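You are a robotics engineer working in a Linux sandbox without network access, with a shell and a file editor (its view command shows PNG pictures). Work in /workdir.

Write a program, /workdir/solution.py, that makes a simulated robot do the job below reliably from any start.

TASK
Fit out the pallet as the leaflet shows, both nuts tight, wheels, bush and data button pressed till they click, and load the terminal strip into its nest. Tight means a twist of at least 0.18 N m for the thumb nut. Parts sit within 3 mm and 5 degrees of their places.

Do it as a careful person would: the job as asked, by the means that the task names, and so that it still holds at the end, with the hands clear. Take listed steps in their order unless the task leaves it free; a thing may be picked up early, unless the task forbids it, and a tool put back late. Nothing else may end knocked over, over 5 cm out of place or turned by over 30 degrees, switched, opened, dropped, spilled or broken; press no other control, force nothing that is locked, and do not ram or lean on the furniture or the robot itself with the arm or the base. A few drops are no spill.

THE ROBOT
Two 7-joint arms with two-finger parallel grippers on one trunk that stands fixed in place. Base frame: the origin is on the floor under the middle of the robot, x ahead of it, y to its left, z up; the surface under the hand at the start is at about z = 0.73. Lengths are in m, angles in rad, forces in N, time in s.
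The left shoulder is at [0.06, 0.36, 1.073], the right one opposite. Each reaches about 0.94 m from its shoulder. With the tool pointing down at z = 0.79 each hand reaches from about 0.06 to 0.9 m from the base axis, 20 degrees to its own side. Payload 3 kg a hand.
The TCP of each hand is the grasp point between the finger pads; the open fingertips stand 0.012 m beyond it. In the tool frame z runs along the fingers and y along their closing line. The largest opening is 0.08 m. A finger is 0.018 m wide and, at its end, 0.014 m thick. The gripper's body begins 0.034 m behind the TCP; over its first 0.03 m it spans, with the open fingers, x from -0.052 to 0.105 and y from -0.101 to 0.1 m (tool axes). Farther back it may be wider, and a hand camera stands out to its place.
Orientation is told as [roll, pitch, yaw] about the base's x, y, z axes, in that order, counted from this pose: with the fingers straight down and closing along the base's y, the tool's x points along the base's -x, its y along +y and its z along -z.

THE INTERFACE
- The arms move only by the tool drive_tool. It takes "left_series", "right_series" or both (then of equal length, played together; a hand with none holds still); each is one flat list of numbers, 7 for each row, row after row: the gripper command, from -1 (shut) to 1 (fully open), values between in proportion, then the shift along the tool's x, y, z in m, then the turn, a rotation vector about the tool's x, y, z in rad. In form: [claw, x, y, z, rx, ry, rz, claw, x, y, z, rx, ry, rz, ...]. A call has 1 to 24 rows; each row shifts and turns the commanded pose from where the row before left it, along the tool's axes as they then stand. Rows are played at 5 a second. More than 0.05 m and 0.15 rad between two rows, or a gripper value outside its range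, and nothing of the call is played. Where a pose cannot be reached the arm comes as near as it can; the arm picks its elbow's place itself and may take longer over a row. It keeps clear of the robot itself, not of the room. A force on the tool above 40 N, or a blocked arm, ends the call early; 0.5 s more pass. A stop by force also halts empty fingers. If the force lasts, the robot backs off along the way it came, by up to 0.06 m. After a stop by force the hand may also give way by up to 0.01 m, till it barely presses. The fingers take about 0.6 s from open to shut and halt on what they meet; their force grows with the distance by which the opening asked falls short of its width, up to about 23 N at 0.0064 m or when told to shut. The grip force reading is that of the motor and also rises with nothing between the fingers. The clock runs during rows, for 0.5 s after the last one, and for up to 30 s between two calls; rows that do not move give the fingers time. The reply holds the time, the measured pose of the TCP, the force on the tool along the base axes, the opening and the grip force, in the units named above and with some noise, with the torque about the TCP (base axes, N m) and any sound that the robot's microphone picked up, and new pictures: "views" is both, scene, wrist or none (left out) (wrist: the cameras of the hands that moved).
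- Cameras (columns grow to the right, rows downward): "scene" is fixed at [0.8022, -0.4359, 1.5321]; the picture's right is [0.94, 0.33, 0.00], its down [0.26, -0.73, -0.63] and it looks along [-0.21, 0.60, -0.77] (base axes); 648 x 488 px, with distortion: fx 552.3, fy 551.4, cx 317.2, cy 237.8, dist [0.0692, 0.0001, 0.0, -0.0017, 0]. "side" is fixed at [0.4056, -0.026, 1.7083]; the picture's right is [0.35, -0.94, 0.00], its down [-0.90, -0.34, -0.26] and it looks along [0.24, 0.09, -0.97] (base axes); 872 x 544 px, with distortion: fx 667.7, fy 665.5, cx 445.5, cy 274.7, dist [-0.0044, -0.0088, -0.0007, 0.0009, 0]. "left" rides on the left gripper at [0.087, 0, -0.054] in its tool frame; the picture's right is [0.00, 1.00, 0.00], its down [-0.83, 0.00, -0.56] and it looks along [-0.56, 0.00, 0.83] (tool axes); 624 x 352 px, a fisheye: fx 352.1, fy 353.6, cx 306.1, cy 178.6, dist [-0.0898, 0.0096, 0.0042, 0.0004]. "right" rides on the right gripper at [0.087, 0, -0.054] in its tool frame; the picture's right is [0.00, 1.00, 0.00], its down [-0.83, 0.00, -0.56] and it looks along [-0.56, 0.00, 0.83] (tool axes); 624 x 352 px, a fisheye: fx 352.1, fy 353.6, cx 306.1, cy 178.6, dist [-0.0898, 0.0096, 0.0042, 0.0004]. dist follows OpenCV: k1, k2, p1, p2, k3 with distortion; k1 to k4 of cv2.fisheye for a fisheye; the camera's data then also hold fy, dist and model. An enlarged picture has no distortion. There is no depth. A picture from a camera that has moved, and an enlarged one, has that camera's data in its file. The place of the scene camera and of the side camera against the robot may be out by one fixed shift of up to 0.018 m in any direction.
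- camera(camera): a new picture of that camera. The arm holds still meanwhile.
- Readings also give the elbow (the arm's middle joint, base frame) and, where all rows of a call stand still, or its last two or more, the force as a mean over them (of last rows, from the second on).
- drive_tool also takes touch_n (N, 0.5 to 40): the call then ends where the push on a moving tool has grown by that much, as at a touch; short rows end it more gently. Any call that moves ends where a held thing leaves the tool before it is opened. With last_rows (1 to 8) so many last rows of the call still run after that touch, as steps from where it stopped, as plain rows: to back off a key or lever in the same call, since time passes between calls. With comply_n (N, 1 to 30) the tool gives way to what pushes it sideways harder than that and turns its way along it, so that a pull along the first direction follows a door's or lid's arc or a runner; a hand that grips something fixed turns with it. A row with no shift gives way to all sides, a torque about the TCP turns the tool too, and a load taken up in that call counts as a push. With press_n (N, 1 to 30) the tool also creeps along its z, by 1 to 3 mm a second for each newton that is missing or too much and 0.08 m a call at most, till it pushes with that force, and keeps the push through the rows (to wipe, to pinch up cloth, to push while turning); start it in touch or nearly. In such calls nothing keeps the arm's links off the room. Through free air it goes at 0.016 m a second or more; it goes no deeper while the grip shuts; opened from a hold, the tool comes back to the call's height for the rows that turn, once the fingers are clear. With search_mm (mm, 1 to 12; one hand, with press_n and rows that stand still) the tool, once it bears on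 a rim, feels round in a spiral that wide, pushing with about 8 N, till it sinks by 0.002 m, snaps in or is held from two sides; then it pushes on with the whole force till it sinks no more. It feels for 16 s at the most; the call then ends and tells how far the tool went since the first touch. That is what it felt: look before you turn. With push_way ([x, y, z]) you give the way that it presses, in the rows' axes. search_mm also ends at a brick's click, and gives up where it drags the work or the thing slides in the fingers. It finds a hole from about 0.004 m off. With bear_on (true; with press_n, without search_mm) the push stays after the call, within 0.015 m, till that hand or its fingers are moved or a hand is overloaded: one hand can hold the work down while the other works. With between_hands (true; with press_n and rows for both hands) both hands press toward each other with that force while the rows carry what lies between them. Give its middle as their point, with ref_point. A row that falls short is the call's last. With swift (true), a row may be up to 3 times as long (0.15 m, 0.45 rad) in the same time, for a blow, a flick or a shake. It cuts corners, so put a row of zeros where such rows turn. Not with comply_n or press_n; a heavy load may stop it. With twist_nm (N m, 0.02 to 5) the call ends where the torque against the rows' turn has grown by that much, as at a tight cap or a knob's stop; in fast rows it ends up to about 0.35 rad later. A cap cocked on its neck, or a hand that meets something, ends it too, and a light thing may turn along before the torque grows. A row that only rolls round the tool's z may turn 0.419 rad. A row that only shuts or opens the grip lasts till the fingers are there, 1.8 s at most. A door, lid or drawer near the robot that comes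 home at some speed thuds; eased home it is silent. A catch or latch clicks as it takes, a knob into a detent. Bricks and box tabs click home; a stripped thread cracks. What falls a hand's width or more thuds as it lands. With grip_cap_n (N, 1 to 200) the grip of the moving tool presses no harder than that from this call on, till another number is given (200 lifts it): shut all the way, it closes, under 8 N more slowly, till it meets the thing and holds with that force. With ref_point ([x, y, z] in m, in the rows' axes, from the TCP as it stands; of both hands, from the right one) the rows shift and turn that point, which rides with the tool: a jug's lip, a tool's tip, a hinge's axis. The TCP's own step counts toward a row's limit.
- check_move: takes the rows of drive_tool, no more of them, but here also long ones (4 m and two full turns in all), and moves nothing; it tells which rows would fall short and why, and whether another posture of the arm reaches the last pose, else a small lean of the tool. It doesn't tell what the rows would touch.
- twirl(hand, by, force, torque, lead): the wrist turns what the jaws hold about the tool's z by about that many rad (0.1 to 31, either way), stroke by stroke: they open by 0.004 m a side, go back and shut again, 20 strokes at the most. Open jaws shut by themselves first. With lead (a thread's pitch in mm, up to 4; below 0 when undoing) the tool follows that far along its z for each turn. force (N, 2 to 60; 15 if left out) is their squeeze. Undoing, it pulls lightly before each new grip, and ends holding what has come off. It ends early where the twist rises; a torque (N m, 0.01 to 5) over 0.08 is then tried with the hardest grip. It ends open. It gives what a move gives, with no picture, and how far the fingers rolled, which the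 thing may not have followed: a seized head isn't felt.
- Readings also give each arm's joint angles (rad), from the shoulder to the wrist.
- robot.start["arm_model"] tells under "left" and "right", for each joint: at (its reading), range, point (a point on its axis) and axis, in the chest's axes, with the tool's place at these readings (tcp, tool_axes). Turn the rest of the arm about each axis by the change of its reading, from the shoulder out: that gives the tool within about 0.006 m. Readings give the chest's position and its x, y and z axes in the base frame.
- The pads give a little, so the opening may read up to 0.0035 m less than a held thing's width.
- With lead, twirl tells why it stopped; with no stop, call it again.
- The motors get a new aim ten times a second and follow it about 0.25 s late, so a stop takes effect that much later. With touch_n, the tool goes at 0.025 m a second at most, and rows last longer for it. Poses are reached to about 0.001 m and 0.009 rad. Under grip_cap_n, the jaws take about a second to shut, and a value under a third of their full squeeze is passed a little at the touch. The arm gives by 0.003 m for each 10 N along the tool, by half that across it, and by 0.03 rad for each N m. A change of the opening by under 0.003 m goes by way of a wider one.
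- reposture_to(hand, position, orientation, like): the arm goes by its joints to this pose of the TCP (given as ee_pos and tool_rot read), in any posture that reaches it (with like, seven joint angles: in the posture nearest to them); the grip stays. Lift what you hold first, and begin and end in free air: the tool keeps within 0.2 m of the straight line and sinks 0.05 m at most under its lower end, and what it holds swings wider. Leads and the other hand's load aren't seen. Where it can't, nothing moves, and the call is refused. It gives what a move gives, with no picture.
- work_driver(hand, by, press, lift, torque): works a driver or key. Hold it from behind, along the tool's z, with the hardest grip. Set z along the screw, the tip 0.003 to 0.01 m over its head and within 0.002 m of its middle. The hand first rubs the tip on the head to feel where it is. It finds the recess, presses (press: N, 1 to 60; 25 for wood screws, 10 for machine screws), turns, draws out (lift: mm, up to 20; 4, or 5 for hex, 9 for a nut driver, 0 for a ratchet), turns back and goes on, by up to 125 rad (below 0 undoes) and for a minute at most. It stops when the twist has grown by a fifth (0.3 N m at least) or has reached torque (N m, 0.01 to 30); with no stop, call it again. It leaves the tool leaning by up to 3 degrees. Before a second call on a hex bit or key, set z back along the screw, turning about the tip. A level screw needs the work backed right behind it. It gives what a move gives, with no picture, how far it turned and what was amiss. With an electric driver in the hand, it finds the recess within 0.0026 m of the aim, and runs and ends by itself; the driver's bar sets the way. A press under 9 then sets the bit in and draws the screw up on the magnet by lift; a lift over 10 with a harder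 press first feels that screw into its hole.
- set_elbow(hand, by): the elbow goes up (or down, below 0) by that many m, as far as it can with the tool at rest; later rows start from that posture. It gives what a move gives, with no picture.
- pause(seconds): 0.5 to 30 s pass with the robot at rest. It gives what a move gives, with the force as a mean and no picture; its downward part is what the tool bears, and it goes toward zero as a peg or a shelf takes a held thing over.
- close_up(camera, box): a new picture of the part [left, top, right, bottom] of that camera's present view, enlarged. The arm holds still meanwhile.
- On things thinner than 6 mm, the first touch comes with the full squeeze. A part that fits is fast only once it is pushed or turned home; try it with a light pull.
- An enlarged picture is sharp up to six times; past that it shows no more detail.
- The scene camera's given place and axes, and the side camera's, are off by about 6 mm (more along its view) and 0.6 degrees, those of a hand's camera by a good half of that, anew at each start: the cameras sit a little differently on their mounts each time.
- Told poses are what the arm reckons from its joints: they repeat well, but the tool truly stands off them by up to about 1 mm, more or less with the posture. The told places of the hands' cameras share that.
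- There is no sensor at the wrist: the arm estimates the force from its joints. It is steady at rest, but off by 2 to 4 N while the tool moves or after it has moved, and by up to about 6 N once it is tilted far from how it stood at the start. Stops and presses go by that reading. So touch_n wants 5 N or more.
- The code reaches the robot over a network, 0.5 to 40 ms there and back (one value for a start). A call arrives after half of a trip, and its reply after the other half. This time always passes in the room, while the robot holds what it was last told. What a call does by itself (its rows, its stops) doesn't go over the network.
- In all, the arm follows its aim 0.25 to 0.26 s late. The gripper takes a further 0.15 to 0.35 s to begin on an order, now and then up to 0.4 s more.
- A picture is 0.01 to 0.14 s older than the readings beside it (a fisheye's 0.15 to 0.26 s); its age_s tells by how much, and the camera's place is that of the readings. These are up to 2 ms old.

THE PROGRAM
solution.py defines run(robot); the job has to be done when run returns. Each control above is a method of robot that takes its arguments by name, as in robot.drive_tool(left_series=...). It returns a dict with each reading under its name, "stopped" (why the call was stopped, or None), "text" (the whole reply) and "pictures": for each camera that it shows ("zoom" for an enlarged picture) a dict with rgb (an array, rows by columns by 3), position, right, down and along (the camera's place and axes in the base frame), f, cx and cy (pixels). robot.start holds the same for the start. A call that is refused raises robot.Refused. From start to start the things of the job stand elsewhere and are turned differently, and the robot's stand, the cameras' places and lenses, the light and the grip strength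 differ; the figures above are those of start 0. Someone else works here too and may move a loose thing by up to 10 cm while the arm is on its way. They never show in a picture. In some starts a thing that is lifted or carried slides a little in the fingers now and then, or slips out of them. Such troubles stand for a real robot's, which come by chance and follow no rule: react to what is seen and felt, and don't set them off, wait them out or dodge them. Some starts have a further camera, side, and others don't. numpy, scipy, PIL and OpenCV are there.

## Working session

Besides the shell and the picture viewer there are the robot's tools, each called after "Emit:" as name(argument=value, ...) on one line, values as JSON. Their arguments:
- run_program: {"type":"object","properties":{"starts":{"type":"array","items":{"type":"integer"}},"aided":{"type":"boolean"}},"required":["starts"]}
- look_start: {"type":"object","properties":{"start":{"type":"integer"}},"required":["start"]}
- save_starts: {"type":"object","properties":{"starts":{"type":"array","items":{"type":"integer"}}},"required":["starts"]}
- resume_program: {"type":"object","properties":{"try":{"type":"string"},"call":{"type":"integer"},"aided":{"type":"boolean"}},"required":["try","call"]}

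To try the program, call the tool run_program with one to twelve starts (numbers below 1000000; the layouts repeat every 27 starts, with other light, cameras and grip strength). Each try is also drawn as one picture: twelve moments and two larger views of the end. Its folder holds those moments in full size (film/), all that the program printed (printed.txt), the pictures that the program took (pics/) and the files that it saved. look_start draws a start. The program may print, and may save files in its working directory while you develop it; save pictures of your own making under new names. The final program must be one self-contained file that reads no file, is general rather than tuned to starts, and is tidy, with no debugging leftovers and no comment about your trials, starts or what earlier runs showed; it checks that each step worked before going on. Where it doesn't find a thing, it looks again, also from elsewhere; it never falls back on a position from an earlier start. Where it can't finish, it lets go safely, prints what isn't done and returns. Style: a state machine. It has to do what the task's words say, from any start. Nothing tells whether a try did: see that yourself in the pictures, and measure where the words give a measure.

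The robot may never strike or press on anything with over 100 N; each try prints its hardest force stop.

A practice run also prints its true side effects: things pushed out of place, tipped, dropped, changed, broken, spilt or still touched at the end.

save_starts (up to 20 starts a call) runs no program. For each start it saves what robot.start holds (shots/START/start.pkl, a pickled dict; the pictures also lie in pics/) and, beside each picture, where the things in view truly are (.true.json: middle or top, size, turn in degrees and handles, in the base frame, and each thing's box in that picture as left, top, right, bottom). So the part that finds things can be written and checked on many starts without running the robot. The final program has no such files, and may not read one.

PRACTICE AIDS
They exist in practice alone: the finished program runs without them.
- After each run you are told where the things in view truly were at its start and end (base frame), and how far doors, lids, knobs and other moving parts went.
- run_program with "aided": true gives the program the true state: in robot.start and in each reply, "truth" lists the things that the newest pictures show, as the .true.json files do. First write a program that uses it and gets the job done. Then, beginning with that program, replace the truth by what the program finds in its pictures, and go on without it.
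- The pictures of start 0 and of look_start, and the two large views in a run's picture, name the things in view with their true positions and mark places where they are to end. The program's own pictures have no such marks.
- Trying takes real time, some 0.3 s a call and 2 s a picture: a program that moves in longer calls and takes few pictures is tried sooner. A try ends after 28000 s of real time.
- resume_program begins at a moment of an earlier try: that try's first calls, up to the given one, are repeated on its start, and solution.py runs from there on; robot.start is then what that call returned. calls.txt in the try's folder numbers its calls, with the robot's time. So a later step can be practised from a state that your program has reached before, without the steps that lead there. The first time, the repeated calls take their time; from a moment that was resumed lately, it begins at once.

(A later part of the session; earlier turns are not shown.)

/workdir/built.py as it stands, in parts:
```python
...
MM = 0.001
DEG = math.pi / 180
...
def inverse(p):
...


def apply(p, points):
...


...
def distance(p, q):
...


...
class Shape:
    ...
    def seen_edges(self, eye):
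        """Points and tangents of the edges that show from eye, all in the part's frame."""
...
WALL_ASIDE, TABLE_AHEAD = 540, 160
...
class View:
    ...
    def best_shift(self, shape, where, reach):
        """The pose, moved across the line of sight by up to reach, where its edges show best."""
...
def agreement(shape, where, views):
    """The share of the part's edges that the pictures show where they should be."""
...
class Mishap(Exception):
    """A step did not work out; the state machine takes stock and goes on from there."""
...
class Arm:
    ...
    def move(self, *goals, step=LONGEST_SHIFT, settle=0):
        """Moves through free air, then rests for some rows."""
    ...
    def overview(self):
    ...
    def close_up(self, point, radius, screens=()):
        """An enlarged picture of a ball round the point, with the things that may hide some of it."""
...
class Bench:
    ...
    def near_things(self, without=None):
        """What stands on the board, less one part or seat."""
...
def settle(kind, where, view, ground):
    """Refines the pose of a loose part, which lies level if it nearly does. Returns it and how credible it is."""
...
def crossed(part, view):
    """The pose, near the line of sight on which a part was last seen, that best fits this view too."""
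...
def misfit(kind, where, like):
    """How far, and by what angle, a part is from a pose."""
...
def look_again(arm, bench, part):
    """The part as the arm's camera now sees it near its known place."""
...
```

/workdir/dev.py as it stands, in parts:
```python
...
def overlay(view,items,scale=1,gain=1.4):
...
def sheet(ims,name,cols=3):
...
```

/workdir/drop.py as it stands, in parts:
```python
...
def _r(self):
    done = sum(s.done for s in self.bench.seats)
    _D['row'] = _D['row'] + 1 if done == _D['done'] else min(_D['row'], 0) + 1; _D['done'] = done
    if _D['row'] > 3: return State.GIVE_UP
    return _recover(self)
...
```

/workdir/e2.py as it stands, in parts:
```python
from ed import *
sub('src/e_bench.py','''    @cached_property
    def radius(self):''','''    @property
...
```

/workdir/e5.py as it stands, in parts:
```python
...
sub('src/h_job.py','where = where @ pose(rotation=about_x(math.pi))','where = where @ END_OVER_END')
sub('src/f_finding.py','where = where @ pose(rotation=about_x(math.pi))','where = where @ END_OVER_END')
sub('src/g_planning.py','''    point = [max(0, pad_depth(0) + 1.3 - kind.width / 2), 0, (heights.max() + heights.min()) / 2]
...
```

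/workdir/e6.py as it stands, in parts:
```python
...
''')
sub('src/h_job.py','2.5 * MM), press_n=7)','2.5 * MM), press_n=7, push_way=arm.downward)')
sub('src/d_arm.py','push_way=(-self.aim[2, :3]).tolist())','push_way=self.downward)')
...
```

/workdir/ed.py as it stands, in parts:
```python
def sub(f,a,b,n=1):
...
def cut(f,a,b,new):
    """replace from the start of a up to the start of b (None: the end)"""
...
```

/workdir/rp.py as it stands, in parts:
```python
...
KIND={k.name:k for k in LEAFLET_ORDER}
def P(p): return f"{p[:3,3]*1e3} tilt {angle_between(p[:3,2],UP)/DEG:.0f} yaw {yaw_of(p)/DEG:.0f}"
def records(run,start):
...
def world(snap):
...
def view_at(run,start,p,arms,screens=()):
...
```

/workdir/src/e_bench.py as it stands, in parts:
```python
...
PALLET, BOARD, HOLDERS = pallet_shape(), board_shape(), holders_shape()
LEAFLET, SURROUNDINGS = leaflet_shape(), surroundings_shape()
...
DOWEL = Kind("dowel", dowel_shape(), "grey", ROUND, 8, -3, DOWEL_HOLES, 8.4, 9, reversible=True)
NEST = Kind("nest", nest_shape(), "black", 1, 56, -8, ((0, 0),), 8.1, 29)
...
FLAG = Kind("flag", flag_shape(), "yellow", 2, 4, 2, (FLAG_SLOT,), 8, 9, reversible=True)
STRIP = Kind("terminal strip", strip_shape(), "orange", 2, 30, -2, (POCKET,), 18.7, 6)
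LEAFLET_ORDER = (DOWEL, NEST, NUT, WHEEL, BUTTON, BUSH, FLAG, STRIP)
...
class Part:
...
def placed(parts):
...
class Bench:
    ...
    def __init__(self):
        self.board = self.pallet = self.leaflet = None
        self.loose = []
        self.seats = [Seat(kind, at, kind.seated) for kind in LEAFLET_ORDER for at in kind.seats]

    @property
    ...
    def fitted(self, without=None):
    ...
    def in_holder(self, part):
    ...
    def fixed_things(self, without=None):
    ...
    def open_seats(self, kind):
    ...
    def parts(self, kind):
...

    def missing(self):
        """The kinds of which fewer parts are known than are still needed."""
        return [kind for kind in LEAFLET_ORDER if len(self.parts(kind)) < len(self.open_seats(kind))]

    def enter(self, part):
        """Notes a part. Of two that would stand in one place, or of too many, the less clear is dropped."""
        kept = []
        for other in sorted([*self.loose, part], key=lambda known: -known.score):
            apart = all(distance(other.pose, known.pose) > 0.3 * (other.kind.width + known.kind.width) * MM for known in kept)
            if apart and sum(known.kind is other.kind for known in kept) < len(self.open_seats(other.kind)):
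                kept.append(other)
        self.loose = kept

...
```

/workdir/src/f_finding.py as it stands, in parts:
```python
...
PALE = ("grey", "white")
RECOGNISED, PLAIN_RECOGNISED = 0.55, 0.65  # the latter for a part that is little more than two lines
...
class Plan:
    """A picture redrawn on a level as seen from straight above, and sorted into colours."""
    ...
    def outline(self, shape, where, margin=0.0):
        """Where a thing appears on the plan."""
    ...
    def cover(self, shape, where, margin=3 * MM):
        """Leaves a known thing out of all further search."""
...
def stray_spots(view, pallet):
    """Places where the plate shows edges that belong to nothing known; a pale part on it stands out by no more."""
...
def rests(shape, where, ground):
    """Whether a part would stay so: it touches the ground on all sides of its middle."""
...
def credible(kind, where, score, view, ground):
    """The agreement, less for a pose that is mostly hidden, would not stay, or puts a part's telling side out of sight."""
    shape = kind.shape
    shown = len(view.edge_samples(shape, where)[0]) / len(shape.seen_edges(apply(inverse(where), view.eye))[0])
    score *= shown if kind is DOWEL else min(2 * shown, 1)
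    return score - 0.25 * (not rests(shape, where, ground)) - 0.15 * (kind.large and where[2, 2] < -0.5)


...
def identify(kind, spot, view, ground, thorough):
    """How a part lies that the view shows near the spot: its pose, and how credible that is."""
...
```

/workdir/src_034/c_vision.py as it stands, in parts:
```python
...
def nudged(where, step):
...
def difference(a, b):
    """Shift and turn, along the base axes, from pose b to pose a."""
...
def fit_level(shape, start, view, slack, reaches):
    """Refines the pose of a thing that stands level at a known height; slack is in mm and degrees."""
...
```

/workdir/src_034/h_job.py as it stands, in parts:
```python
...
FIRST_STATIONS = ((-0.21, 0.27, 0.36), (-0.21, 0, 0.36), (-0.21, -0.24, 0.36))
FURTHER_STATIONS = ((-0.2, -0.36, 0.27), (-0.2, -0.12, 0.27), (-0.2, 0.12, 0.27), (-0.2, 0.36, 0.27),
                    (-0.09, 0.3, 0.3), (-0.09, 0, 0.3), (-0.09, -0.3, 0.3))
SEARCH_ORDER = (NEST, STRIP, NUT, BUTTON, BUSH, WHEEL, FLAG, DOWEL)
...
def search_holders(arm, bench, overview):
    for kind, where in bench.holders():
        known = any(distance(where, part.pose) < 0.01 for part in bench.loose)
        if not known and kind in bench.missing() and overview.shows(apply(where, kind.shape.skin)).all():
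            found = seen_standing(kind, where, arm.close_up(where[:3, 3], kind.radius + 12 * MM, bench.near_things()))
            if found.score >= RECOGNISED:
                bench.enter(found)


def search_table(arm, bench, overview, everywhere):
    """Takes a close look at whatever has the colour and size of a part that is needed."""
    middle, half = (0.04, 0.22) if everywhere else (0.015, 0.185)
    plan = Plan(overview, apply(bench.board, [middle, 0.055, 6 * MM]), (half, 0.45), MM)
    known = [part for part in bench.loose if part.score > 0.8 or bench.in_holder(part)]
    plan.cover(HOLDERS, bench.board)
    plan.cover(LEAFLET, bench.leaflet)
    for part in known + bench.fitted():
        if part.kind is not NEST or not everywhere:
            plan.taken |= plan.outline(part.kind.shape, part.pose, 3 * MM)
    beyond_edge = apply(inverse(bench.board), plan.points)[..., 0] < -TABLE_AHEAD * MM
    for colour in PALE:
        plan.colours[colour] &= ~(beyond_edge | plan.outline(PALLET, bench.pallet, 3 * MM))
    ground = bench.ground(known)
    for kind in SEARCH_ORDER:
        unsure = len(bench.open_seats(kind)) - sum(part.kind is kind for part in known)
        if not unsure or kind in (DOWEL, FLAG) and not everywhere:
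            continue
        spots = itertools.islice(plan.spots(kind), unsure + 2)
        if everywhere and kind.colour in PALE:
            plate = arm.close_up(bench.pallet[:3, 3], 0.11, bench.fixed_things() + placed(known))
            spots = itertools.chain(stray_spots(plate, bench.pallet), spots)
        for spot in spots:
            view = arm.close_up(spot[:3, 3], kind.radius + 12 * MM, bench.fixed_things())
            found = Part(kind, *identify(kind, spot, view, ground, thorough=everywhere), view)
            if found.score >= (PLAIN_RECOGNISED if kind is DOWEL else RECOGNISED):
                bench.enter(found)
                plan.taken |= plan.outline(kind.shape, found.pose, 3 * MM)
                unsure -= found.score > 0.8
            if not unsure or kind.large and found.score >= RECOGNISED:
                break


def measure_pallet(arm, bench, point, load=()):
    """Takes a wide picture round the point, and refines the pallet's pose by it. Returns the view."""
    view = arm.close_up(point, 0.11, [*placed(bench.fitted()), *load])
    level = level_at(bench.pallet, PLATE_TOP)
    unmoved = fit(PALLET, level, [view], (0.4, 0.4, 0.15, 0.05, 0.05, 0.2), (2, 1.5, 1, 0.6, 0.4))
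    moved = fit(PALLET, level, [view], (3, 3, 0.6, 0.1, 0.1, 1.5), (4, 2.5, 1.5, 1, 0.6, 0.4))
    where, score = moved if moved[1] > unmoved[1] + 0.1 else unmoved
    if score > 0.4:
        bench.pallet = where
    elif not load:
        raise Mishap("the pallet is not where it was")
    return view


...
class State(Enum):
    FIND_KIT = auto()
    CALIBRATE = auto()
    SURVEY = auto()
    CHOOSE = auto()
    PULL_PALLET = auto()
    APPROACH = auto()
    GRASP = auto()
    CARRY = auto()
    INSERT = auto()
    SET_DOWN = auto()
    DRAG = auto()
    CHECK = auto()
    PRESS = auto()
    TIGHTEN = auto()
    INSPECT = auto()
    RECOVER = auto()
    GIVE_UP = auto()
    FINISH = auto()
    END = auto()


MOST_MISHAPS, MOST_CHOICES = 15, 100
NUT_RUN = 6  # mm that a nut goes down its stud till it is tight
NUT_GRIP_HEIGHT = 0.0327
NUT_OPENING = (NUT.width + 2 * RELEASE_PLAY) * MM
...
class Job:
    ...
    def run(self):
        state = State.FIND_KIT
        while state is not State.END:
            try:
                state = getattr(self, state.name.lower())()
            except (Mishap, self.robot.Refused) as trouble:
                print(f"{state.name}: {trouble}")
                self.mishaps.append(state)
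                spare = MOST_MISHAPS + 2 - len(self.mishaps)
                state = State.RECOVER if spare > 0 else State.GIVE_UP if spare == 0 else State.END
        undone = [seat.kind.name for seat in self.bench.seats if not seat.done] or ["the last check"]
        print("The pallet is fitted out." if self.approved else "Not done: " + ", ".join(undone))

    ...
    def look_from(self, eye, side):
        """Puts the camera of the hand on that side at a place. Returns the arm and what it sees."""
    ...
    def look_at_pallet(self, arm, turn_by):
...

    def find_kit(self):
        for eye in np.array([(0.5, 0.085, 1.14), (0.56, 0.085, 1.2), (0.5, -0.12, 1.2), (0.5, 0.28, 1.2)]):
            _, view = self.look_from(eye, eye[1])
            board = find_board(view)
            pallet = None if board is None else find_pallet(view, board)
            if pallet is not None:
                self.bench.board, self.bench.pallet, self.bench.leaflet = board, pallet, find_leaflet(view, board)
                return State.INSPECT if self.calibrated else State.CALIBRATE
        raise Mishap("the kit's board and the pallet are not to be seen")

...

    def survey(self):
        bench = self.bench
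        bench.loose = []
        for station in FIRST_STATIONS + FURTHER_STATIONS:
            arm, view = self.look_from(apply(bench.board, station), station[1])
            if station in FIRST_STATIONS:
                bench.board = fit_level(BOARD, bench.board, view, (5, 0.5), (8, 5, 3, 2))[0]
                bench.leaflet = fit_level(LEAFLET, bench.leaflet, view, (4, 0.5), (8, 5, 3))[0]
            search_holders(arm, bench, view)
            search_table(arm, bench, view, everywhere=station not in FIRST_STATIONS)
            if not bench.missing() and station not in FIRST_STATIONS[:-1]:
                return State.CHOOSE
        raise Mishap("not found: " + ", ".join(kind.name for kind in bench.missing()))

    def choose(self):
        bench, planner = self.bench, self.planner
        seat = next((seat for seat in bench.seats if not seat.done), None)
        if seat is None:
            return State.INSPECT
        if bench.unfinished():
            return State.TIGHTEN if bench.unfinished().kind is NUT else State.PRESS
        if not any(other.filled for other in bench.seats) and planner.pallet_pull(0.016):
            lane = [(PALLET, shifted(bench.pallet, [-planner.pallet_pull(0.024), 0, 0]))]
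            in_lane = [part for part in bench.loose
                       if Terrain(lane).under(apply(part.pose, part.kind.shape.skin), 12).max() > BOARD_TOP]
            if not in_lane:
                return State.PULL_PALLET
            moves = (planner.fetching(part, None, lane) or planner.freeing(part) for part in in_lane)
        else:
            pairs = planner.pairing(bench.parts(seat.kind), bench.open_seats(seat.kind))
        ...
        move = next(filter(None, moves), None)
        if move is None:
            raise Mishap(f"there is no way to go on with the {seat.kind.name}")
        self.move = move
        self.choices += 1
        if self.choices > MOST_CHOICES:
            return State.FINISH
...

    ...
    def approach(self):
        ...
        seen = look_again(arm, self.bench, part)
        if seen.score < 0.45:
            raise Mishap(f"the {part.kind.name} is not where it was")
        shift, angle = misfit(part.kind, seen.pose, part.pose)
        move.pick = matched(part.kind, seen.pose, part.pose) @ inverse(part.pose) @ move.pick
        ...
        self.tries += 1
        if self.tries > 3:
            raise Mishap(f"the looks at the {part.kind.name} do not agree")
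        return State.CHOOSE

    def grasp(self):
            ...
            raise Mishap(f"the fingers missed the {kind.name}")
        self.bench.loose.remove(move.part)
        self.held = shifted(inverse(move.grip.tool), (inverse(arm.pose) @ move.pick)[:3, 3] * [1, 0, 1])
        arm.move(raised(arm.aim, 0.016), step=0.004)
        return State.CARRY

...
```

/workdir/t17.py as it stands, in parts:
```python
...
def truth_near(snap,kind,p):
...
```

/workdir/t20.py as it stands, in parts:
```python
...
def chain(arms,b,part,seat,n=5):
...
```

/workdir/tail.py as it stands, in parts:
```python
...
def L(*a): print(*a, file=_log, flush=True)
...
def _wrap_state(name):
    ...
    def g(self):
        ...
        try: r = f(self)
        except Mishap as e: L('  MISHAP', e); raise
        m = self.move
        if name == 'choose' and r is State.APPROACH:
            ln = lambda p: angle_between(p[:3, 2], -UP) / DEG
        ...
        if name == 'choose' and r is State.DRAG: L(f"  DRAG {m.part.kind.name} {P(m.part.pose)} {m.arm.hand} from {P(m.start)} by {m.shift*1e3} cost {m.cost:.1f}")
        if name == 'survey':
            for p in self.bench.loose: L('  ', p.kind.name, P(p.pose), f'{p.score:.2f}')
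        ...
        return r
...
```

```bash
cd /workdir && grep -n "^def nudged" -A8 src/c_vision.py; grep -n "^def difference" -A6 src/c_vision.py; cat > e7.py <<'EOF'
from ed import *
# nest upside down
sub('src/f_finding.py','''    return score - 0.25 * (not rests(shape, where, ground)) - 0.15 * (kind.large and where[2, 2] < -0.5)''',
'''    upturned = {NEST: 0.3, STRIP: 0.15}.get(kind, 0) * (where[2, 2] < -0.5)
    return score - 0.25 * (not rests(shape, where, ground)) - upturned''')
# bench: suspects
sub('src/e_bench.py','''        self.loose = []
        self.seats''','''        self.loose = []
        self.suspects = []  # parts as they were thought to lie when that led nowhere
        self.seats''')
sub('src/e_bench.py','''    def missing(self):
        """The kinds of which fewer parts are known than are still needed."""
        return [kind for kind in LEAFLET_ORDER if len(self.parts(kind)) < len(self.open_seats(kind))]
''','''    def missing(self, least=0.0):
        """The kinds of which fewer parts are known, with at least that score, than are still needed."""
        return [kind for kind in LEAFLET_ORDER
                if sum(part.score >= least for part in self.parts(kind)) < len(self.open_seats(kind))]
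''')
sub('src/e_bench.py','''        """Notes a part. Of two that would stand in one place, or of too many, the less clear is dropped."""
        kept = []''','''        """Notes a part. Of two that would stand in one place, or of too many, the less clear is dropped."""
        for other in self.suspects:
            if other.kind is part.kind and distance(other.pose, part.pose) < 8 * MM and abs(other.tilt - part.tilt) < 20 * DEG:
                part.score *= 0.54
        kept = []''')
sub('src/h_job.py','''    AUTO''' if False else '''    SURVEY = auto()
''','''    SURVEY = auto()
    SEARCH = auto()
''')
cut('src/h_job.py','    def survey(self):','    def choose(self):','''    def survey(self):
        bench = self.bench
        bench.loose = []
        for count, station in enumerate(FIRST_STATIONS, 1):
            arm, view = self.look_from(apply(bench.board, station), station[1])
            board = fit_level(BOARD, bench.board, view, (5, 0.5), (8, 5, 3, 2))[0]
            bench.board = nudged(bench.board, difference(board, bench.board) / count)
            bench.leaflet = fit_level(LEAFLET, bench.leaflet, view, (4, 0.5), (8, 5, 3))[0]
            search_holders(arm, bench, view)
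            search_table(arm, bench, view, everywhere=False)
        return State.SEARCH if bench.missing(RECOGNISED) else State.CHOOSE

    def search(self):
        """Looks from close by, and for parts that lie in any way, till all that is needed has been seen clearly."""
        bench = self.bench
        for arm, view in self.close_looks():
            search_holders(arm, bench, view)
            search_table(arm, bench, view, everywhere=True)
            if not bench.missing(RECOGNISED):
                break
        if bench.missing():
            raise Mishap("not found: " + ", ".join(kind.name for kind in bench.missing()))
        return State.CHOOSE

''')
sub('src/h_job.py','''    def find_kit(self):''','''    def close_looks(self):
        """Takes a camera round the pallet, if anything has been carried that may have fallen on it, then over the table."""
        for turn_by, arm in itertools.product((0, -1, 1), self.arms) if self.move else ():
            self.look_at_pallet(arm, turn_by)
            yield arm, arm.overview()
        for station in FURTHER_STATIONS:
            yield self.look_from(apply(self.bench.board, station), station[1])

    def find_kit(self):''')
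sub('src/h_job.py','''        if move is None:
            raise Mishap(f"there is no way''','''        if move is None:
            bench.suspects += bench.parts(seat.kind)
            raise Mishap(f"there is no way''')
sub('src/h_job.py','''        if seen.score < 0.45:
            raise Mishap(f"the {part.kind.name} is not where it was")''','''        if seen.score < 0.45:
            self.bench.suspects.append(part)
            raise Mishap(f"the {part.kind.name} is not where it was")''')
sub('src/h_job.py','''        if self.tries > 3:
            raise Mishap(f"the looks''','''        if self.tries > 3:
            self.bench.suspects.append(part)
            raise Mishap(f"the looks''')
sub('src/h_job.py','''        self.bench.loose.remove(move.part)
''','''        self.bench.loose.remove(move.part)
        self.bench.suspects = []
''')
sub('src/h_job.py','''        if not known and kind in bench.missing() and''','''        if not known and kind in bench.missing(RECOGNISED) and''')
cut('src/h_job.py','def search_table(','def measure_pallet(','''def search_table(arm, bench, overview, everywhere):
    """Takes a close look at whatever has the colour and size of a part that is needed."""
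    def in_range(points):
        offsets = points - overview.eye
        return np.linalg.norm(offsets[..., :2], axis=-1) < -1.5 * offsets[..., 2]

    middle, half = (0.04, 0.22) if everywhere else (0.015, 0.185)
    plan = Plan(overview, apply(bench.board, [middle, 0.055, 6 * MM]), (half, 0.45), MM)
    known = [part for part in bench.loose if part.score > 0.8 or bench.in_holder(part)]
    plan.cover(HOLDERS, bench.board)
    plan.cover(LEAFLET, bench.leaflet)
    for part in known + bench.fitted():
        if part.kind is not NEST or not everywhere:
            plan.taken |= plan.outline(part.kind.shape, part.pose, 3 * MM)
    misleading = apply(inverse(bench.board), plan.points)[..., 0] < -TABLE_AHEAD * MM
    misleading |= plan.outline(PALLET, bench.pallet, 3 * MM) | plan.outline(LEAFLET, bench.leaflet, 8 * MM)
    for colour in PALE:
        plan.colours[colour] &= ~misleading
    if everywhere:
        plan.open &= in_range(plan.points)
    ground = bench.ground(known)
    for kind in SEARCH_ORDER:
        unsure = len(bench.open_seats(kind)) - sum(part.kind is kind for part in known)
        if not unsure or kind in (DOWEL, FLAG) and not everywhere:
            continue
        spots = itertools.islice(plan.spots(kind), unsure + 2)
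        if everywhere and kind.colour in PALE and in_range(bench.pallet[:3, 3]):
            plate = arm.close_up(bench.pallet[:3, 3], 0.11, bench.fixed_things() + placed(known))
            spots = itertools.chain(stray_spots(plate, bench.pallet), spots)
        for spot in spots:
            view = arm.close_up(spot[:3, 3], kind.radius + 12 * MM, bench.fixed_things())
            found = Part(kind, *identify(kind, spot, view, ground, thorough=everywhere), view)
            if found.score >= (PLAIN_RECOGNISED if kind is DOWEL else RECOGNISED):
                bench.enter(found)
                plan.taken |= plan.outline(kind.shape, found.pose, 3 * MM)
                unsure -= found.score > 0.8
            if not unsure or kind.large and found.score >= RECOGNISED:
                break


''')
sub('tail.py',"if name == 'survey':","if name in ('survey', 'search'):")
sub('drop.py',"_D['row'] > 3","_D['row'] > 4")
EOF
python e7.py && export OMP_NUM_THREADS=1 && time python mock.py 0.1 0 5 11 2>&1 | tail -30
```

```text
143:def nudged(where, step):
144-    return pose(where[:3, 3] + step[:3], turn(step[3:]) @ where[:3, :3])
145-
146-
147-def difference(a, b):
148-    """Shift and turn, along the base axes, from pose b to pose a."""
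149-    return np.r_[a[:3, 3] - b[:3, 3], turn_vector(a[:3, :3] @ b[:3, :3].T)]
150-
151-
147:def difference(a, b):
148-    """Shift and turn, along the base axes, from pose b to pose a."""
149-    return np.r_[a[:3, 3] - b[:3, 3], turn_vector(a[:3, :3] @ b[:3, :3].T)]
150-
151-
152-def fit(shape, start, views, slack, reaches=(2, 1.2, 0.7, 0.4), axes=None, prior=None):
153-    """Refines a pose by the part's edges. slack is how far (mm, degrees) it may differ from the prior
APPROACH: the wheel is not where it was
The pallet is fitted out.
0 sim 621s calls 357 swivels 3/11 elbow gap 39 lim 0.30 cpu 7s
APPROACH: the dowel is not where it was
CARRY: the left arm was a held thing left
CARRY: the nest has shifted in the fingers
CARRY: the right arm was a held thing left
CARRY: the right arm was a held thing left
APPROACH: the wheel is not where it was
CARRY: the left arm was a held thing left
CARRY: the right arm was a held thing left
CARRY: the right arm was a held thing left
The pallet is fitted out.
5 sim 1036s calls 589 swivels 14/46 elbow gap 95 lim 0.24 cpu 15s
CARRY: the left arm was a held thing left
CARRY: the left arm was a held thing left
CARRY: the left arm was a held thing left
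APPROACH: the thumb nut is not where it was
CARRY: the right arm was a held thing left
CARRY: the right arm was a held thing left
CARRY: the left arm was a held thing left
CARRY: the left arm was a held thing left
The pallet is fitted out.
11 sim 836s calls 466 swivels 10/38 elbow gap 34 lim 0.25 cpu 12s
real	0m34.316s
user	0m32.628s
sys	0m1.637s
```

```bash
cd /workdir && cat > t27.py <<'EOF'
"""re-runs look_again on recorded close-ups"""
from rp import *
from multiprocessing import Pool
from t17 import truth_near
def one(job):
    run,s=job; out=[]; R=records(run,s); src=[]
    for i,(name,snap,args,res) in enumerate(R):
        if name=='identify': src.append((res[1][0][1],snap)); continue
        if name!='look_again': continue
        arms,b=world(snap); arm=[a for a in arms if a.hand==args[0][1]][0]; _,kn,pz,sc,idx=args[2]
        part=b.loose[idx] if idx>=0 else Part(KIND[kn],pz,sc)
        prev=[sn for p,sn in src if np.allclose(p,part.pose,atol=1e-6)]
        if prev:
            a2,b2=world(prev[-1]); part.view=view_at(run,s,prev[-1]['pics']+prev[-1].get('la',0),a2,b2.fixed_things())
        v=view_at(run,s,snap['pics']+1,arms,b.near_things(part)); arm.close_up=lambda *a:v
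        t=time.time(); r=look_again(arm,b,part); t=time.time()-t
        src.append((res[2],dict(snap,la=1)))
        sn=R[i+1][1] if i+1<len(R) else snap
        out.append((run,s,snap['pics']+1,kn,res[3],r.score,truth_near(sn,r.kind,pz),truth_near(sn,r.kind,res[2]),truth_near(sn,r.kind,r.pose),res[2],r.pose,t,misfit(r.kind,r.pose,res[2])))
    return out
if __name__=='__main__':
    cv2.setNumThreads(1)
    starts=[int(a) for a in sys.argv[2:]] or [int(d.split('start')[1]) for d in glob.glob(f'runs/{sys.argv[1]}_start*')]
    with Pool(2) as p: O=sum(p.map(one,[(sys.argv[1],s) for s in starts],1),[])
    print(len(O))
    for o in O:
        if o[12][0]>.0008 or o[12][1]>.05 or o[5]<o[4]-.08 or o[5]<.6: print(o[1],f'p{o[2]}',o[3][-6:],f'prior e{o[6]:.0f} | old {o[4]:.2f} e{o[7]:.0f} | new {o[5]:.2f} e{o[8]:.0f}',P(o[10]),f'{o[11]:.0f}s d {o[12][0]*1e3:.1f} {o[12][1]/DEG:.0f}')
EOF
export OMP_NUM_THREADS=1; time python t27.py 034
```

```text
multiprocessing.pool.RemoteTraceback: 
"""
Traceback (most recent call last):
  File "/workdir/t27.py", line 16, in one
    t=time.time(); r=look_again(arm,b,part); t=time.time()-t
                     ~~~~~~~~~~^^^^^^^^^^^^
  File "<string>", line 1798, in look_again
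  File "<string>", line 1349, in identify
  File "<string>", line 1339, in best_from
  File "<string>", line 1339, in <genexpr>
  File "<string>", line 1306, in settle
  File "<string>", line 1304, in refined
  File "<string>", line 1290, in credible
ZeroDivisionError: division by zero
"""

The above exception was the direct cause of the following exception:

Traceback (most recent call last):
  File "/workdir/t27.py", line 24, in <module>
    with Pool(2) as p: O=sum(p.map(one,[(sys.argv[1],s) for s in starts],1),[])
                             ~~~~~^^^^^^^^^^^^^^^^^^^^^^^^^^^^^^^^^^^^^^^^^
ZeroDivisionError: division by zero

real	1m36.921s
user	2m58.876s
sys	0m0.527s
```

```bash
cd /workdir && cat src/c_vision.py && grep -n "def seen_edges" -A32 src/b_shapes.py
```

```text
# ---------------------------------------------------------------- pictures and model fitting

class View:
    """A picture with its camera, and the things known to stand in front of others in it."""

    def __init__(self, picture, correction=None):
        self.rgb = picture["rgb"]
        axes = np.column_stack([picture[key] for key in ("right", "down", "along")])
        self.told = pose(picture["position"], Rotation.from_matrix(axes).as_matrix())
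        self.pose = self.told if correction is None else self.told @ correction
        self.focal = np.array([picture["f"], picture.get("fy", picture["f"])])
        self.centre = np.array([picture["cx"], picture["cy"]])
        self.size = np.array(self.rgb.shape[1::-1])
        self.lens = picture["dist"] if picture.get("model") == "fisheye" else None
        self.screens = []

    @property
    @lru_cache(maxsize=3)
    def log(self):
        return np.log(cv2.GaussianBlur(self.rgb.astype(np.float32), (0, 0), 0.7) + 12)

    @property
    def eye(self):
        return self.pose[:3, 3]

    def project(self, points):
        return pixels_of(apply(inverse(self.pose), np.atleast_2d(points)), self.focal, self.centre, self.lens)

    def ray(self, pixel):
        flat = (np.asarray(pixel) - self.centre) / self.focal
        if self.lens is not None:
            flat = cv2.fisheye.undistortPoints(flat.reshape(1, 1, 2), np.eye(3), np.array(self.lens))[0, 0]
        return unit(self.pose[:3, :3] @ np.append(flat, 1))

    def on_level(self, pixel, height):
        ray = self.ray(pixel)
        return self.eye + ray * (height - self.eye[2]) / ray[2]

    def pixel_size(self, point):
        return np.linalg.norm(point - self.eye) / self.focal[0]

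    def shows(self, points):
        """Which points are inside the picture and not behind a known thing."""
        pixels = self.project(points)
        shown = (pixels > 3).all(1) & (pixels < self.size - 4).all(1)
        for shape, where in self.screens:
            back = inverse(where)
            shown &= ~shape.hides(apply(back, points), apply(back, self.eye), 0.4 * MM)
        return shown

    def edge_samples(self, shape, where):
        """The part's edges in view: their points in space, their pixels and their normals there."""
        points, tangents = shape.seen_edges(apply(inverse(where), self.eye))
        points, tangents = apply(where, points), tangents @ where[:3, :3].T
        shown = self.shows(points)
        points, tangents = points[shown], tangents[shown]
        pixels = self.project(points)
        along = unit(self.project(points + 0.1 * MM * tangents) - pixels)
        return points, pixels, np.c_[-along[:, 1], along[:, 0]]

    def slopes_across(self, pixels, normals, reach, blur):
        """Colour change per pixel along each normal, at the returned offsets."""
        step = max(0.5, blur / 2)
        count = math.ceil((reach + 2 * blur + 1) / step)
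        offsets = np.arange(-count, count + 1) * step
        line = pixels[:, None] + normals[:, None] * offsets[:, None]
        along = np.c_[normals[:, 1], -normals[:, 0]][:, None]
        profile = sum(cv2.remap(self.log, (line + side * along).astype(np.float32), None, cv2.INTER_LINEAR,
                                borderMode=cv2.BORDER_REPLICATE) for side in (-3, -1.5, 0, 1.5, 3)) / 5
        slope = gaussian_filter1d(profile, blur / step, axis=1, order=1) / step
        return offsets, np.linalg.norm(slope, axis=2)

    def nearest_edges(self, pixels, normals, reach):
        """For each pixel the offset of the best edge within reach, and that edge's clearness."""
        blur = max(0.8, reach / 8)
        offsets, slope = self.slopes_across(pixels, normals, reach, blur)
        inner = slope[:, 1:-1]
        peak = (inner >= slope[:, 2:]) & (inner >= slope[:, :-2]) & (np.abs(offsets[1:-1]) <= reach)
        best = np.argmax(peak * inner * np.exp(-(offsets[1:-1] / reach) ** 2), 1)
        rows = np.arange(len(pixels))
        before, top, after = (slope[rows, best + k] for k in range(3))
        fine = np.clip((before - after) / np.minimum(2 * (before - 2 * top + after), -1e-9), -0.5, 0.5)
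        contrast = top * math.hypot(blur, 1.1)
        clearness = peak[rows, best] * np.clip((contrast - 0.025) / 0.045, 0, 1)
        return offsets[best + 1] + fine * (offsets[1] - offsets[0]), clearness

    @lru_cache(maxsize=2)
    def edge_map(self, blur):
        """For eight directions of an edge's normal, how clear such an edge is at each pixel."""
        smooth = cv2.GaussianBlur(self.log, (0, 0), blur)
        across, down = (cv2.Sobel(smooth, cv2.CV_32F, *order, ksize=1) / 2 for order in ((1, 0), (0, 1)))
        slopes = (np.linalg.norm(across * math.cos(a) + down * math.sin(a), axis=2) for a in np.arange(8) * math.pi / 8)
        return np.array([np.float16(slope / (slope + 0.06 / math.hypot(blur, 1.1))) for slope in slopes])

    def best_shift(self, shape, where, reach):
        """The pose, moved across the line of sight by up to reach, where its edges show best."""
        _, pixels, normals = self.edge_samples(shape, where)
        size = self.pixel_size(where[:3, 3])
        step = max(1, round(0.5 * MM / size))
        steps = np.arange(-int(reach / size / step), int(reach / size / step) + 1) * step
        shifts = np.stack(np.meshgrid(steps, steps), -1).reshape(-1, 2)
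        spots = np.clip(pixels[::2].round().astype(int) + shifts[:, None], 0, self.size - 1)
        directions = (np.arctan2(normals[::2, 1], normals[::2, 0]) * 8 / math.pi).round().astype(int) % 8
        best = shifts[self.edge_map(step)[directions, spots[..., 1], spots[..., 0]].sum(1, np.float32).argmax()]
        origin = self.project(where[:3, 3])[0]
        return shifted(where, (self.ray(origin + best) - self.ray(origin)) * np.linalg.norm(where[:3, 3] - self.eye))


def pixels_of(local, focal, centre, lens):
    """Pixels of points given in a camera's frame; lens holds a fisheye's coefficients."""
    if lens is None:
        return local[:, :2] / np.maximum(local[:, 2:], 1e-3) * focal + centre
    radius = np.linalg.norm(local[:, :2], axis=1) + 1e-12
    angle = np.arctan2(radius, local[:, 2])
    bent = angle * (1 + sum(k * angle ** (2 * i + 2) for i, k in enumerate(lens)))
    return local[:, :2] * (bent / radius)[:, None] * focal + centre


def edge_equations(view, shape, where, reach):
    """Linearised edge errors in m: their points, their gradients in space, their values, weights."""
    points, pixels, normals = view.edge_samples(shape, where)
    if len(points) == 0:
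        return points, points, np.zeros(0), np.zeros(0)
    size = view.pixel_size(where[:3, 3])
    offsets, clearness = view.nearest_edges(pixels, normals, max(reach / size, 2))
    gradient = np.stack([((view.project(points + 1e-5 * axis) - pixels) * normals).sum(1) / 1e-5
                         for axis in np.eye(3)], 1)
    return points, gradient * size, offsets * size, clearness


def robust_solve(rows, errors, weights, scale, prior_rows, prior_errors):
    """Least squares that discounts errors beyond scale; the prior's rows are in standard deviations."""
    step = np.zeros(rows.shape[1])
    for widen in (3, 2, 1, 1):
        weight = weights / (1 + ((errors - rows @ step) / (scale * widen)) ** 2) / (3 * scale) ** 2
        normal = (rows.T * weight) @ rows + prior_rows.T @ prior_rows
        step = np.linalg.solve(normal, (rows.T * weight) @ errors + prior_rows.T @ prior_errors)
    return step


def nudged(where, step):
    return pose(where[:3, 3] + step[:3], turn(step[3:]) @ where[:3, :3])


def difference(a, b):
    """Shift and turn, along the base axes, from pose b to pose a."""
    return np.r_[a[:3, 3] - b[:3, 3], turn_vector(a[:3, :3] @ b[:3, :3].T)]


def fit(shape, start, views, slack, reaches=(2, 1.2, 0.7, 0.4), axes=None, prior=None):
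    """Refines a pose by the part's edges. slack is how far (mm, degrees) it may differ from the prior
    along and about the axes. Returns the pose and the share of its edges that were found."""
    prior = start if prior is None else prior
    axes = np.eye(3) if axes is None else axes
    prior_rows = np.kron(np.eye(2), axes.T) / (np.array(slack) * np.repeat([MM, DEG], 3))[:, None]
    where = start
    for reach in np.array(reaches) * MM:
        points, gradient, errors, weights = (
            np.concatenate(part) for part in zip(*(edge_equations(v, shape, where, reach) for v in views)))
        if weights.sum() < 8:
            return where, 0.0
        rows = np.c_[gradient, np.cross(points - where[:3, 3], gradient)]
        pull = prior_rows @ difference(prior, where)
        where = nudged(where, robust_solve(rows, errors, weights, reach / 4, prior_rows, pull))
    return where, agreement(shape, where, views)


def fit_level(shape, start, view, slack, reaches):
    """Refines the pose of a thing that stands level at a known height; slack is in mm and degrees."""
    where, score = fit(shape, start, [view], (slack[0], slack[0], 0.1, 0.05, 0.05, slack[1]), reaches)
    return level_at(where, start[2, 3]), score


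def agreement(shape, where, views):
    """The share of the part's edges that the pictures show where they should be."""
    found, total = 0.0, 0
    for view in views:
        tolerance = max(shape.roughness, 0.9 * view.pixel_size(where[:3, 3]))
        _, _, errors, clearness = edge_equations(view, shape, where, 1.5 * tolerance)
        found += (clearness * (np.abs(errors) < tolerance)).sum()
        total += len(errors)
    return found / max(total, 20)


def calibrate(views, shape, start):
    """How a hand's camera truly sits, from pictures of one still part: (correction, part's pose)."""
    correction, where = np.eye(4), start
    spread = np.r_[[5 * MM] * 3, [0.6 * DEG] * 3, [30 * MM] * 2, 0.4 * MM, [0.1 * DEG] * 2, 10 * DEG]
    for reach in np.array([8, 5, 3, 2, 1.2, 0.8, 0.6, 0.6]) * MM:
        blocks = []
        for view in views:
            view.pose = view.told @ correction
            points, gradient, errors, weights = edge_equations(view, shape, where, reach)
            local, slope = apply(inverse(view.pose), points), gradient @ view.pose[:3, :3]
            blocks.append(np.c_[-slope, -np.cross(local, slope), gradient,
                                np.cross(points - where[:3, 3], gradient), errors, weights])
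        table = np.vstack(blocks)
        pull = np.r_[difference(np.eye(4), correction), difference(start, where)] / spread
        step = robust_solve(table[:, :12], table[:, 12], table[:, 13], reach / 3, np.diag(1 / spread), pull)
        correction = correction @ pose(step[:3], turn(step[3:6]))
        where = nudged(where, step[6:])
    for view in views:
        view.pose = view.told @ correction
    return correction, where
71:    def seen_edges(self, eye):
72-        """Points and tangents of the edges that show from eye, all in the part's frame."""
73-        sight, markings = unit(eye - self.edges[:, 0]), (self.edges[:, 2] == self.edges[:, 3]).all(1)
74-        facing = np.maximum((sight * self.edges[:, 2]).sum(1), (sight * self.edges[:, 3]).sum(1)) - 0.25 * markings
75-        points, tangents = [self.edges[facing > 0, 0]], [self.edges[facing > 0, 1]]
76-        for at, radius, bottom, top in self.walls:
77-            offset = eye[:2] - at
78-            if np.linalg.norm(offset) > 2 * radius:
79-                bearing = math.atan2(offset[1], offset[0])
80-                spread = math.acos(radius / np.linalg.norm(offset))
81-                count = max(3, round((top - bottom) / (min(self.spacing, 1.5) * MM)))
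82-                heights = bottom + (np.arange(count) + 0.5) / count * (top - bottom)
83-                for angle in (bearing - spread, bearing + spread):
84-                    foot = at + radius * np.array([math.cos(angle), math.sin(angle)])
85-                    points.append(np.c_[np.tile(foot, (count, 1)), heights])
86-                    tangents.append(np.tile(UP, (count, 1)))
87-        points, tangents = np.vstack(points), np.vstack(tangents)
88-        shown = ~self.hides(points, eye, -0.15 * MM)
89-        return points[shown], tangents[shown]
90-
91-    def hides(self, points, eye, margin):
92-        """Which sight lines from the points to eye cross a solid grown by margin."""
93-        ray = eye - points
94-        ray[np.abs(ray) < 1e-9] = 1e-9
95-        hidden = np.zeros(len(points), bool)
96-        for is_round, middle, half in self.solids:
97-            start, size = points - middle, half + margin
98-            low, high = (-size - start) / ray, (size - start) / ray
99-            enter = np.maximum(np.minimum(low, high).max(1), 0)
100-            leave = np.minimum(np.maximum(low, high).min(1), 1)
101-            if is_round:
102-                a = (ray[:, :2] ** 2).sum(1)
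103-                b = (ray[:, :2] * start[:, :2]).sum(1)
```

```bash
cd /workdir && cat > e8.py <<'EOF'
from ed import *
sub('src/f_finding.py','''len(shape.seen_edges(apply(inverse(where), view.eye))[0])''','''max(len(shape.seen_edges(apply(inverse(where), view.eye))[0]), 1)''')
sub('src/h_job.py','''except (Mishap, self.robot.Refused) as trouble:''','''except (Mishap, self.robot.Refused, *BREAKDOWNS) as trouble:''')
sub('src/h_job.py','''MOST_MISHAPS, MOST_CHOICES = 15, 100
''','''MOST_MISHAPS, MOST_CHOICES = 15, 100
BREAKDOWNS = (ArithmeticError, ValueError, IndexError, cv2.error)  # of a fit or a plan; they count as mishaps
''')
sub('tail.py','''        except Mishap as e: L('  MISHAP', e); raise
''','''        except Mishap as e: L('  MISHAP', e); raise
        except Exception: L('  MISHAP BREAKDOWN', _tb.format_exc()); raise
''')
EOF
python e8.py; export OMP_NUM_THREADS=1; time python t27.py 034
```

```text
201
309 p143  strip prior e169 | old 0.69 e170 | new 0.74 e166 [ 775.5 -109.   758.9] tilt 89 yaw 174 3s d 6.0 179
309 p145  strip prior e1 | old 0.73 e6 | new 0.64 e1 [613.6 -71.1 754.7] tilt 90 yaw 157 2s d 6.8 174
309 p149  strip prior e2 | old 0.70 e2 | new 0.77 e7 [ 600.6 -134.2  785.3] tilt 85 yaw 119 2s d 7.8 175
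309 p150  strip prior e2 | old 0.28 e1 | new 0.63 e1 [ 595.  -130.6  783.2] tilt 90 yaw 120 3s d 0.0 180
309 p158  strip prior e128 | old 0.77 e45 | new 0.55 e46 [573.  -78.4 755. ] tilt 90 yaw -7 3s d 1.4 0
309 p159  strip prior e45 | old 0.36 e21 | new 0.46 e6 [552.  -45.4 745.7] tilt 19 yaw 175 3s d 14.9 71
309 p167  strip prior e13 | old 0.43 e14 | new 0.72 e3 [549.5 -37.7 742.2] tilt 160 yaw 175 3s d 14.4 110
309 p175  strip prior e13 | old 0.48 e12 | new 0.72 e3 [549.7 -37.4 742.2] tilt 161 yaw 175 3s d 11.3 109
309 p176  strip prior e12 | old 0.27 e8 | new 0.73 e1 [550.7 -40.7 742.1] tilt 160 yaw 175 2s d 8.6 110
304 p80 nest prior e2 | old 0.77 e1 | new 0.61 e1 [758.7 146.8 777.4] tilt 35 yaw -174 5s d 0.1 180
304 p126 bush prior e21 | old 0.17 e29 | new 0.14 e5 [ 759.2 -254.5  745.5] tilt 90 yaw 2 4s d 22.6 166
304 p134 bush prior e20 | old 0.17 e13 | new 0.17 e13 [ 774.7 -256.5  743.2] tilt 101 yaw 45 4s d 0.0 0
304 p142 bush prior e20 | old 0.16 e15 | new 0.17 e15 [ 760.7 -256.2  743.2] tilt 48 yaw -176 4s d 0.1 0
304 p150 bush prior e20 | old 0.14 e29 | new 0.17 e30 [ 782.  -261.9  739. ] tilt 90 yaw -176 5s d 1.0 0
317 p60 dowel prior e1 | old 0.56 e10 | new 0.69 e1 [678.9 144.5 758. ] tilt 0 yaw 0 0s d 10.5 60
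317 p63 dowel prior e5 | old 0.50 e4 | new 0.50 e4 [676.2 143.4 758.8] tilt 41 yaw 123 5s d 0.0 0
317 p92 dowel prior e116 | old 0.58 e115 | new 0.58 e115 [678.2 144.4 758. ] tilt 0 yaw 0 0s d 0.0 0
302 p157  strip prior e25 | old 0.17 e26 | new 0.17 e26 [789.6 -11.5 784.9] tilt 42 yaw 15 3s d 0.0 0
real	1m50.361s
user	3m20.557s
sys	0m0.548s
```

```bash
cd /workdir && cat > t28.py <<'EOF'
from rp import *
from t17 import truth_near
run,s,p=sys.argv[1],int(sys.argv[2]),int(sys.argv[3]); R=records(run,s); src=[]; ims=[]
for i,(name,snap,args,res) in enumerate(R):
    if name=='identify': src.append((res[1][0][1],snap)); continue
    if name!='look_again': continue
    if snap['pics']+1!=p: src.append((res[2],dict(snap,la=1))); continue
    arms,b=world(snap); arm=[a for a in arms if a.hand==args[0][1]][0]; _,kn,pz,sc,idx=args[2]
    part=b.loose[idx]; kind=part.kind
    prev=[sn for q,sn in src if np.allclose(q,part.pose,atol=1e-6)]
    a2,b2=world(prev[-1]); part.view=view_at(run,s,prev[-1]['pics']+prev[-1].get('la',0),a2,b2.fixed_things())
    v=view_at(run,s,p,arms,b.near_things(part)); ground=b.ground(o for o in b.loose if o is not part)
    print('prior',P(part.pose),part.score,'truth',[(t['name'],t['centre']) for t in R[i+1][1]['truth'] if kind.name.split()[-1] in t['name']])
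    starts=[part.pose,v.best_shift(kind.shape,part.pose,6*MM),crossed(part,v)]
    for st in starts:
        w,sc=settle(kind,st,v,ground); print(P(st),'->',P(w),sc,agreement(kind.shape,w,[v]),rests(kind.shape,w,ground)); ims.append(dev.overlay(v,[(kind.shape,w)]))
    w,sc=identify(kind,part.pose,v,ground,True); print('id',P(w),sc); ims.append(dev.overlay(v,[(kind.shape,w)]))
    ims.append(dev.overlay(part.view,[(kind.shape,part.pose)]))
    dev.sheet([cv2.resize(i,(480,480)) for i in ims],'v/m.png',3)
EOF
export OMP_NUM_THREADS=1; python t28.py 034 304 80; cp v/m.png v/m1.png; python t28.py 034 304 126
```

```text
prior [757.4 146.4 776.8] tilt 37 yaw -177 0.9477934241294861 truth [('nest block', [0.759, 0.147, 0.778])]
[757.4 146.4 776.8] tilt 37 yaw -177 -> [758.7 146.9 777.4] tilt 35 yaw -174 0.6068809628486633 0.60688096 True
[759.  146.8 776.3] tilt 37 yaw -177 -> [758.7 146.9 777.4] tilt 35 yaw -174 0.606827974319458 0.606828 True
[758.7 146.8 777.4] tilt 35 yaw -174 -> [758.7 146.8 777.4] tilt 35 yaw -174 0.6070597767829895 0.6070598 True
id [764.1 144.2 783. ] tilt 9 yaw 4 0.05148884654045105
prior [ 767.4 -265.7  744. ] tilt 0 yaw 0 0.9139073 truth [('index bush', [0.761, -0.249, 0.75])]
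[ 767.4 -265.7  744. ] tilt 0 yaw 0 -> [ 766.4 -266.9  744.6] tilt 0 yaw 0 0.0 0.027985388 True
[ 765.  -267.   742.2] tilt 0 yaw 0 -> [ 762.1 -267.2  744.3] tilt 0 yaw 0 0.07971014827489853 0.07971015 True
[ 768.8 -268.7  742.2] tilt 2 yaw 0 -> [ 766.4 -268.2  744.3] tilt 0 yaw 0 0.1071428582072258 0.10714286 True
id [ 759.2 -254.5  745.5] tilt 90 yaw 2 0.22043544054031372
```

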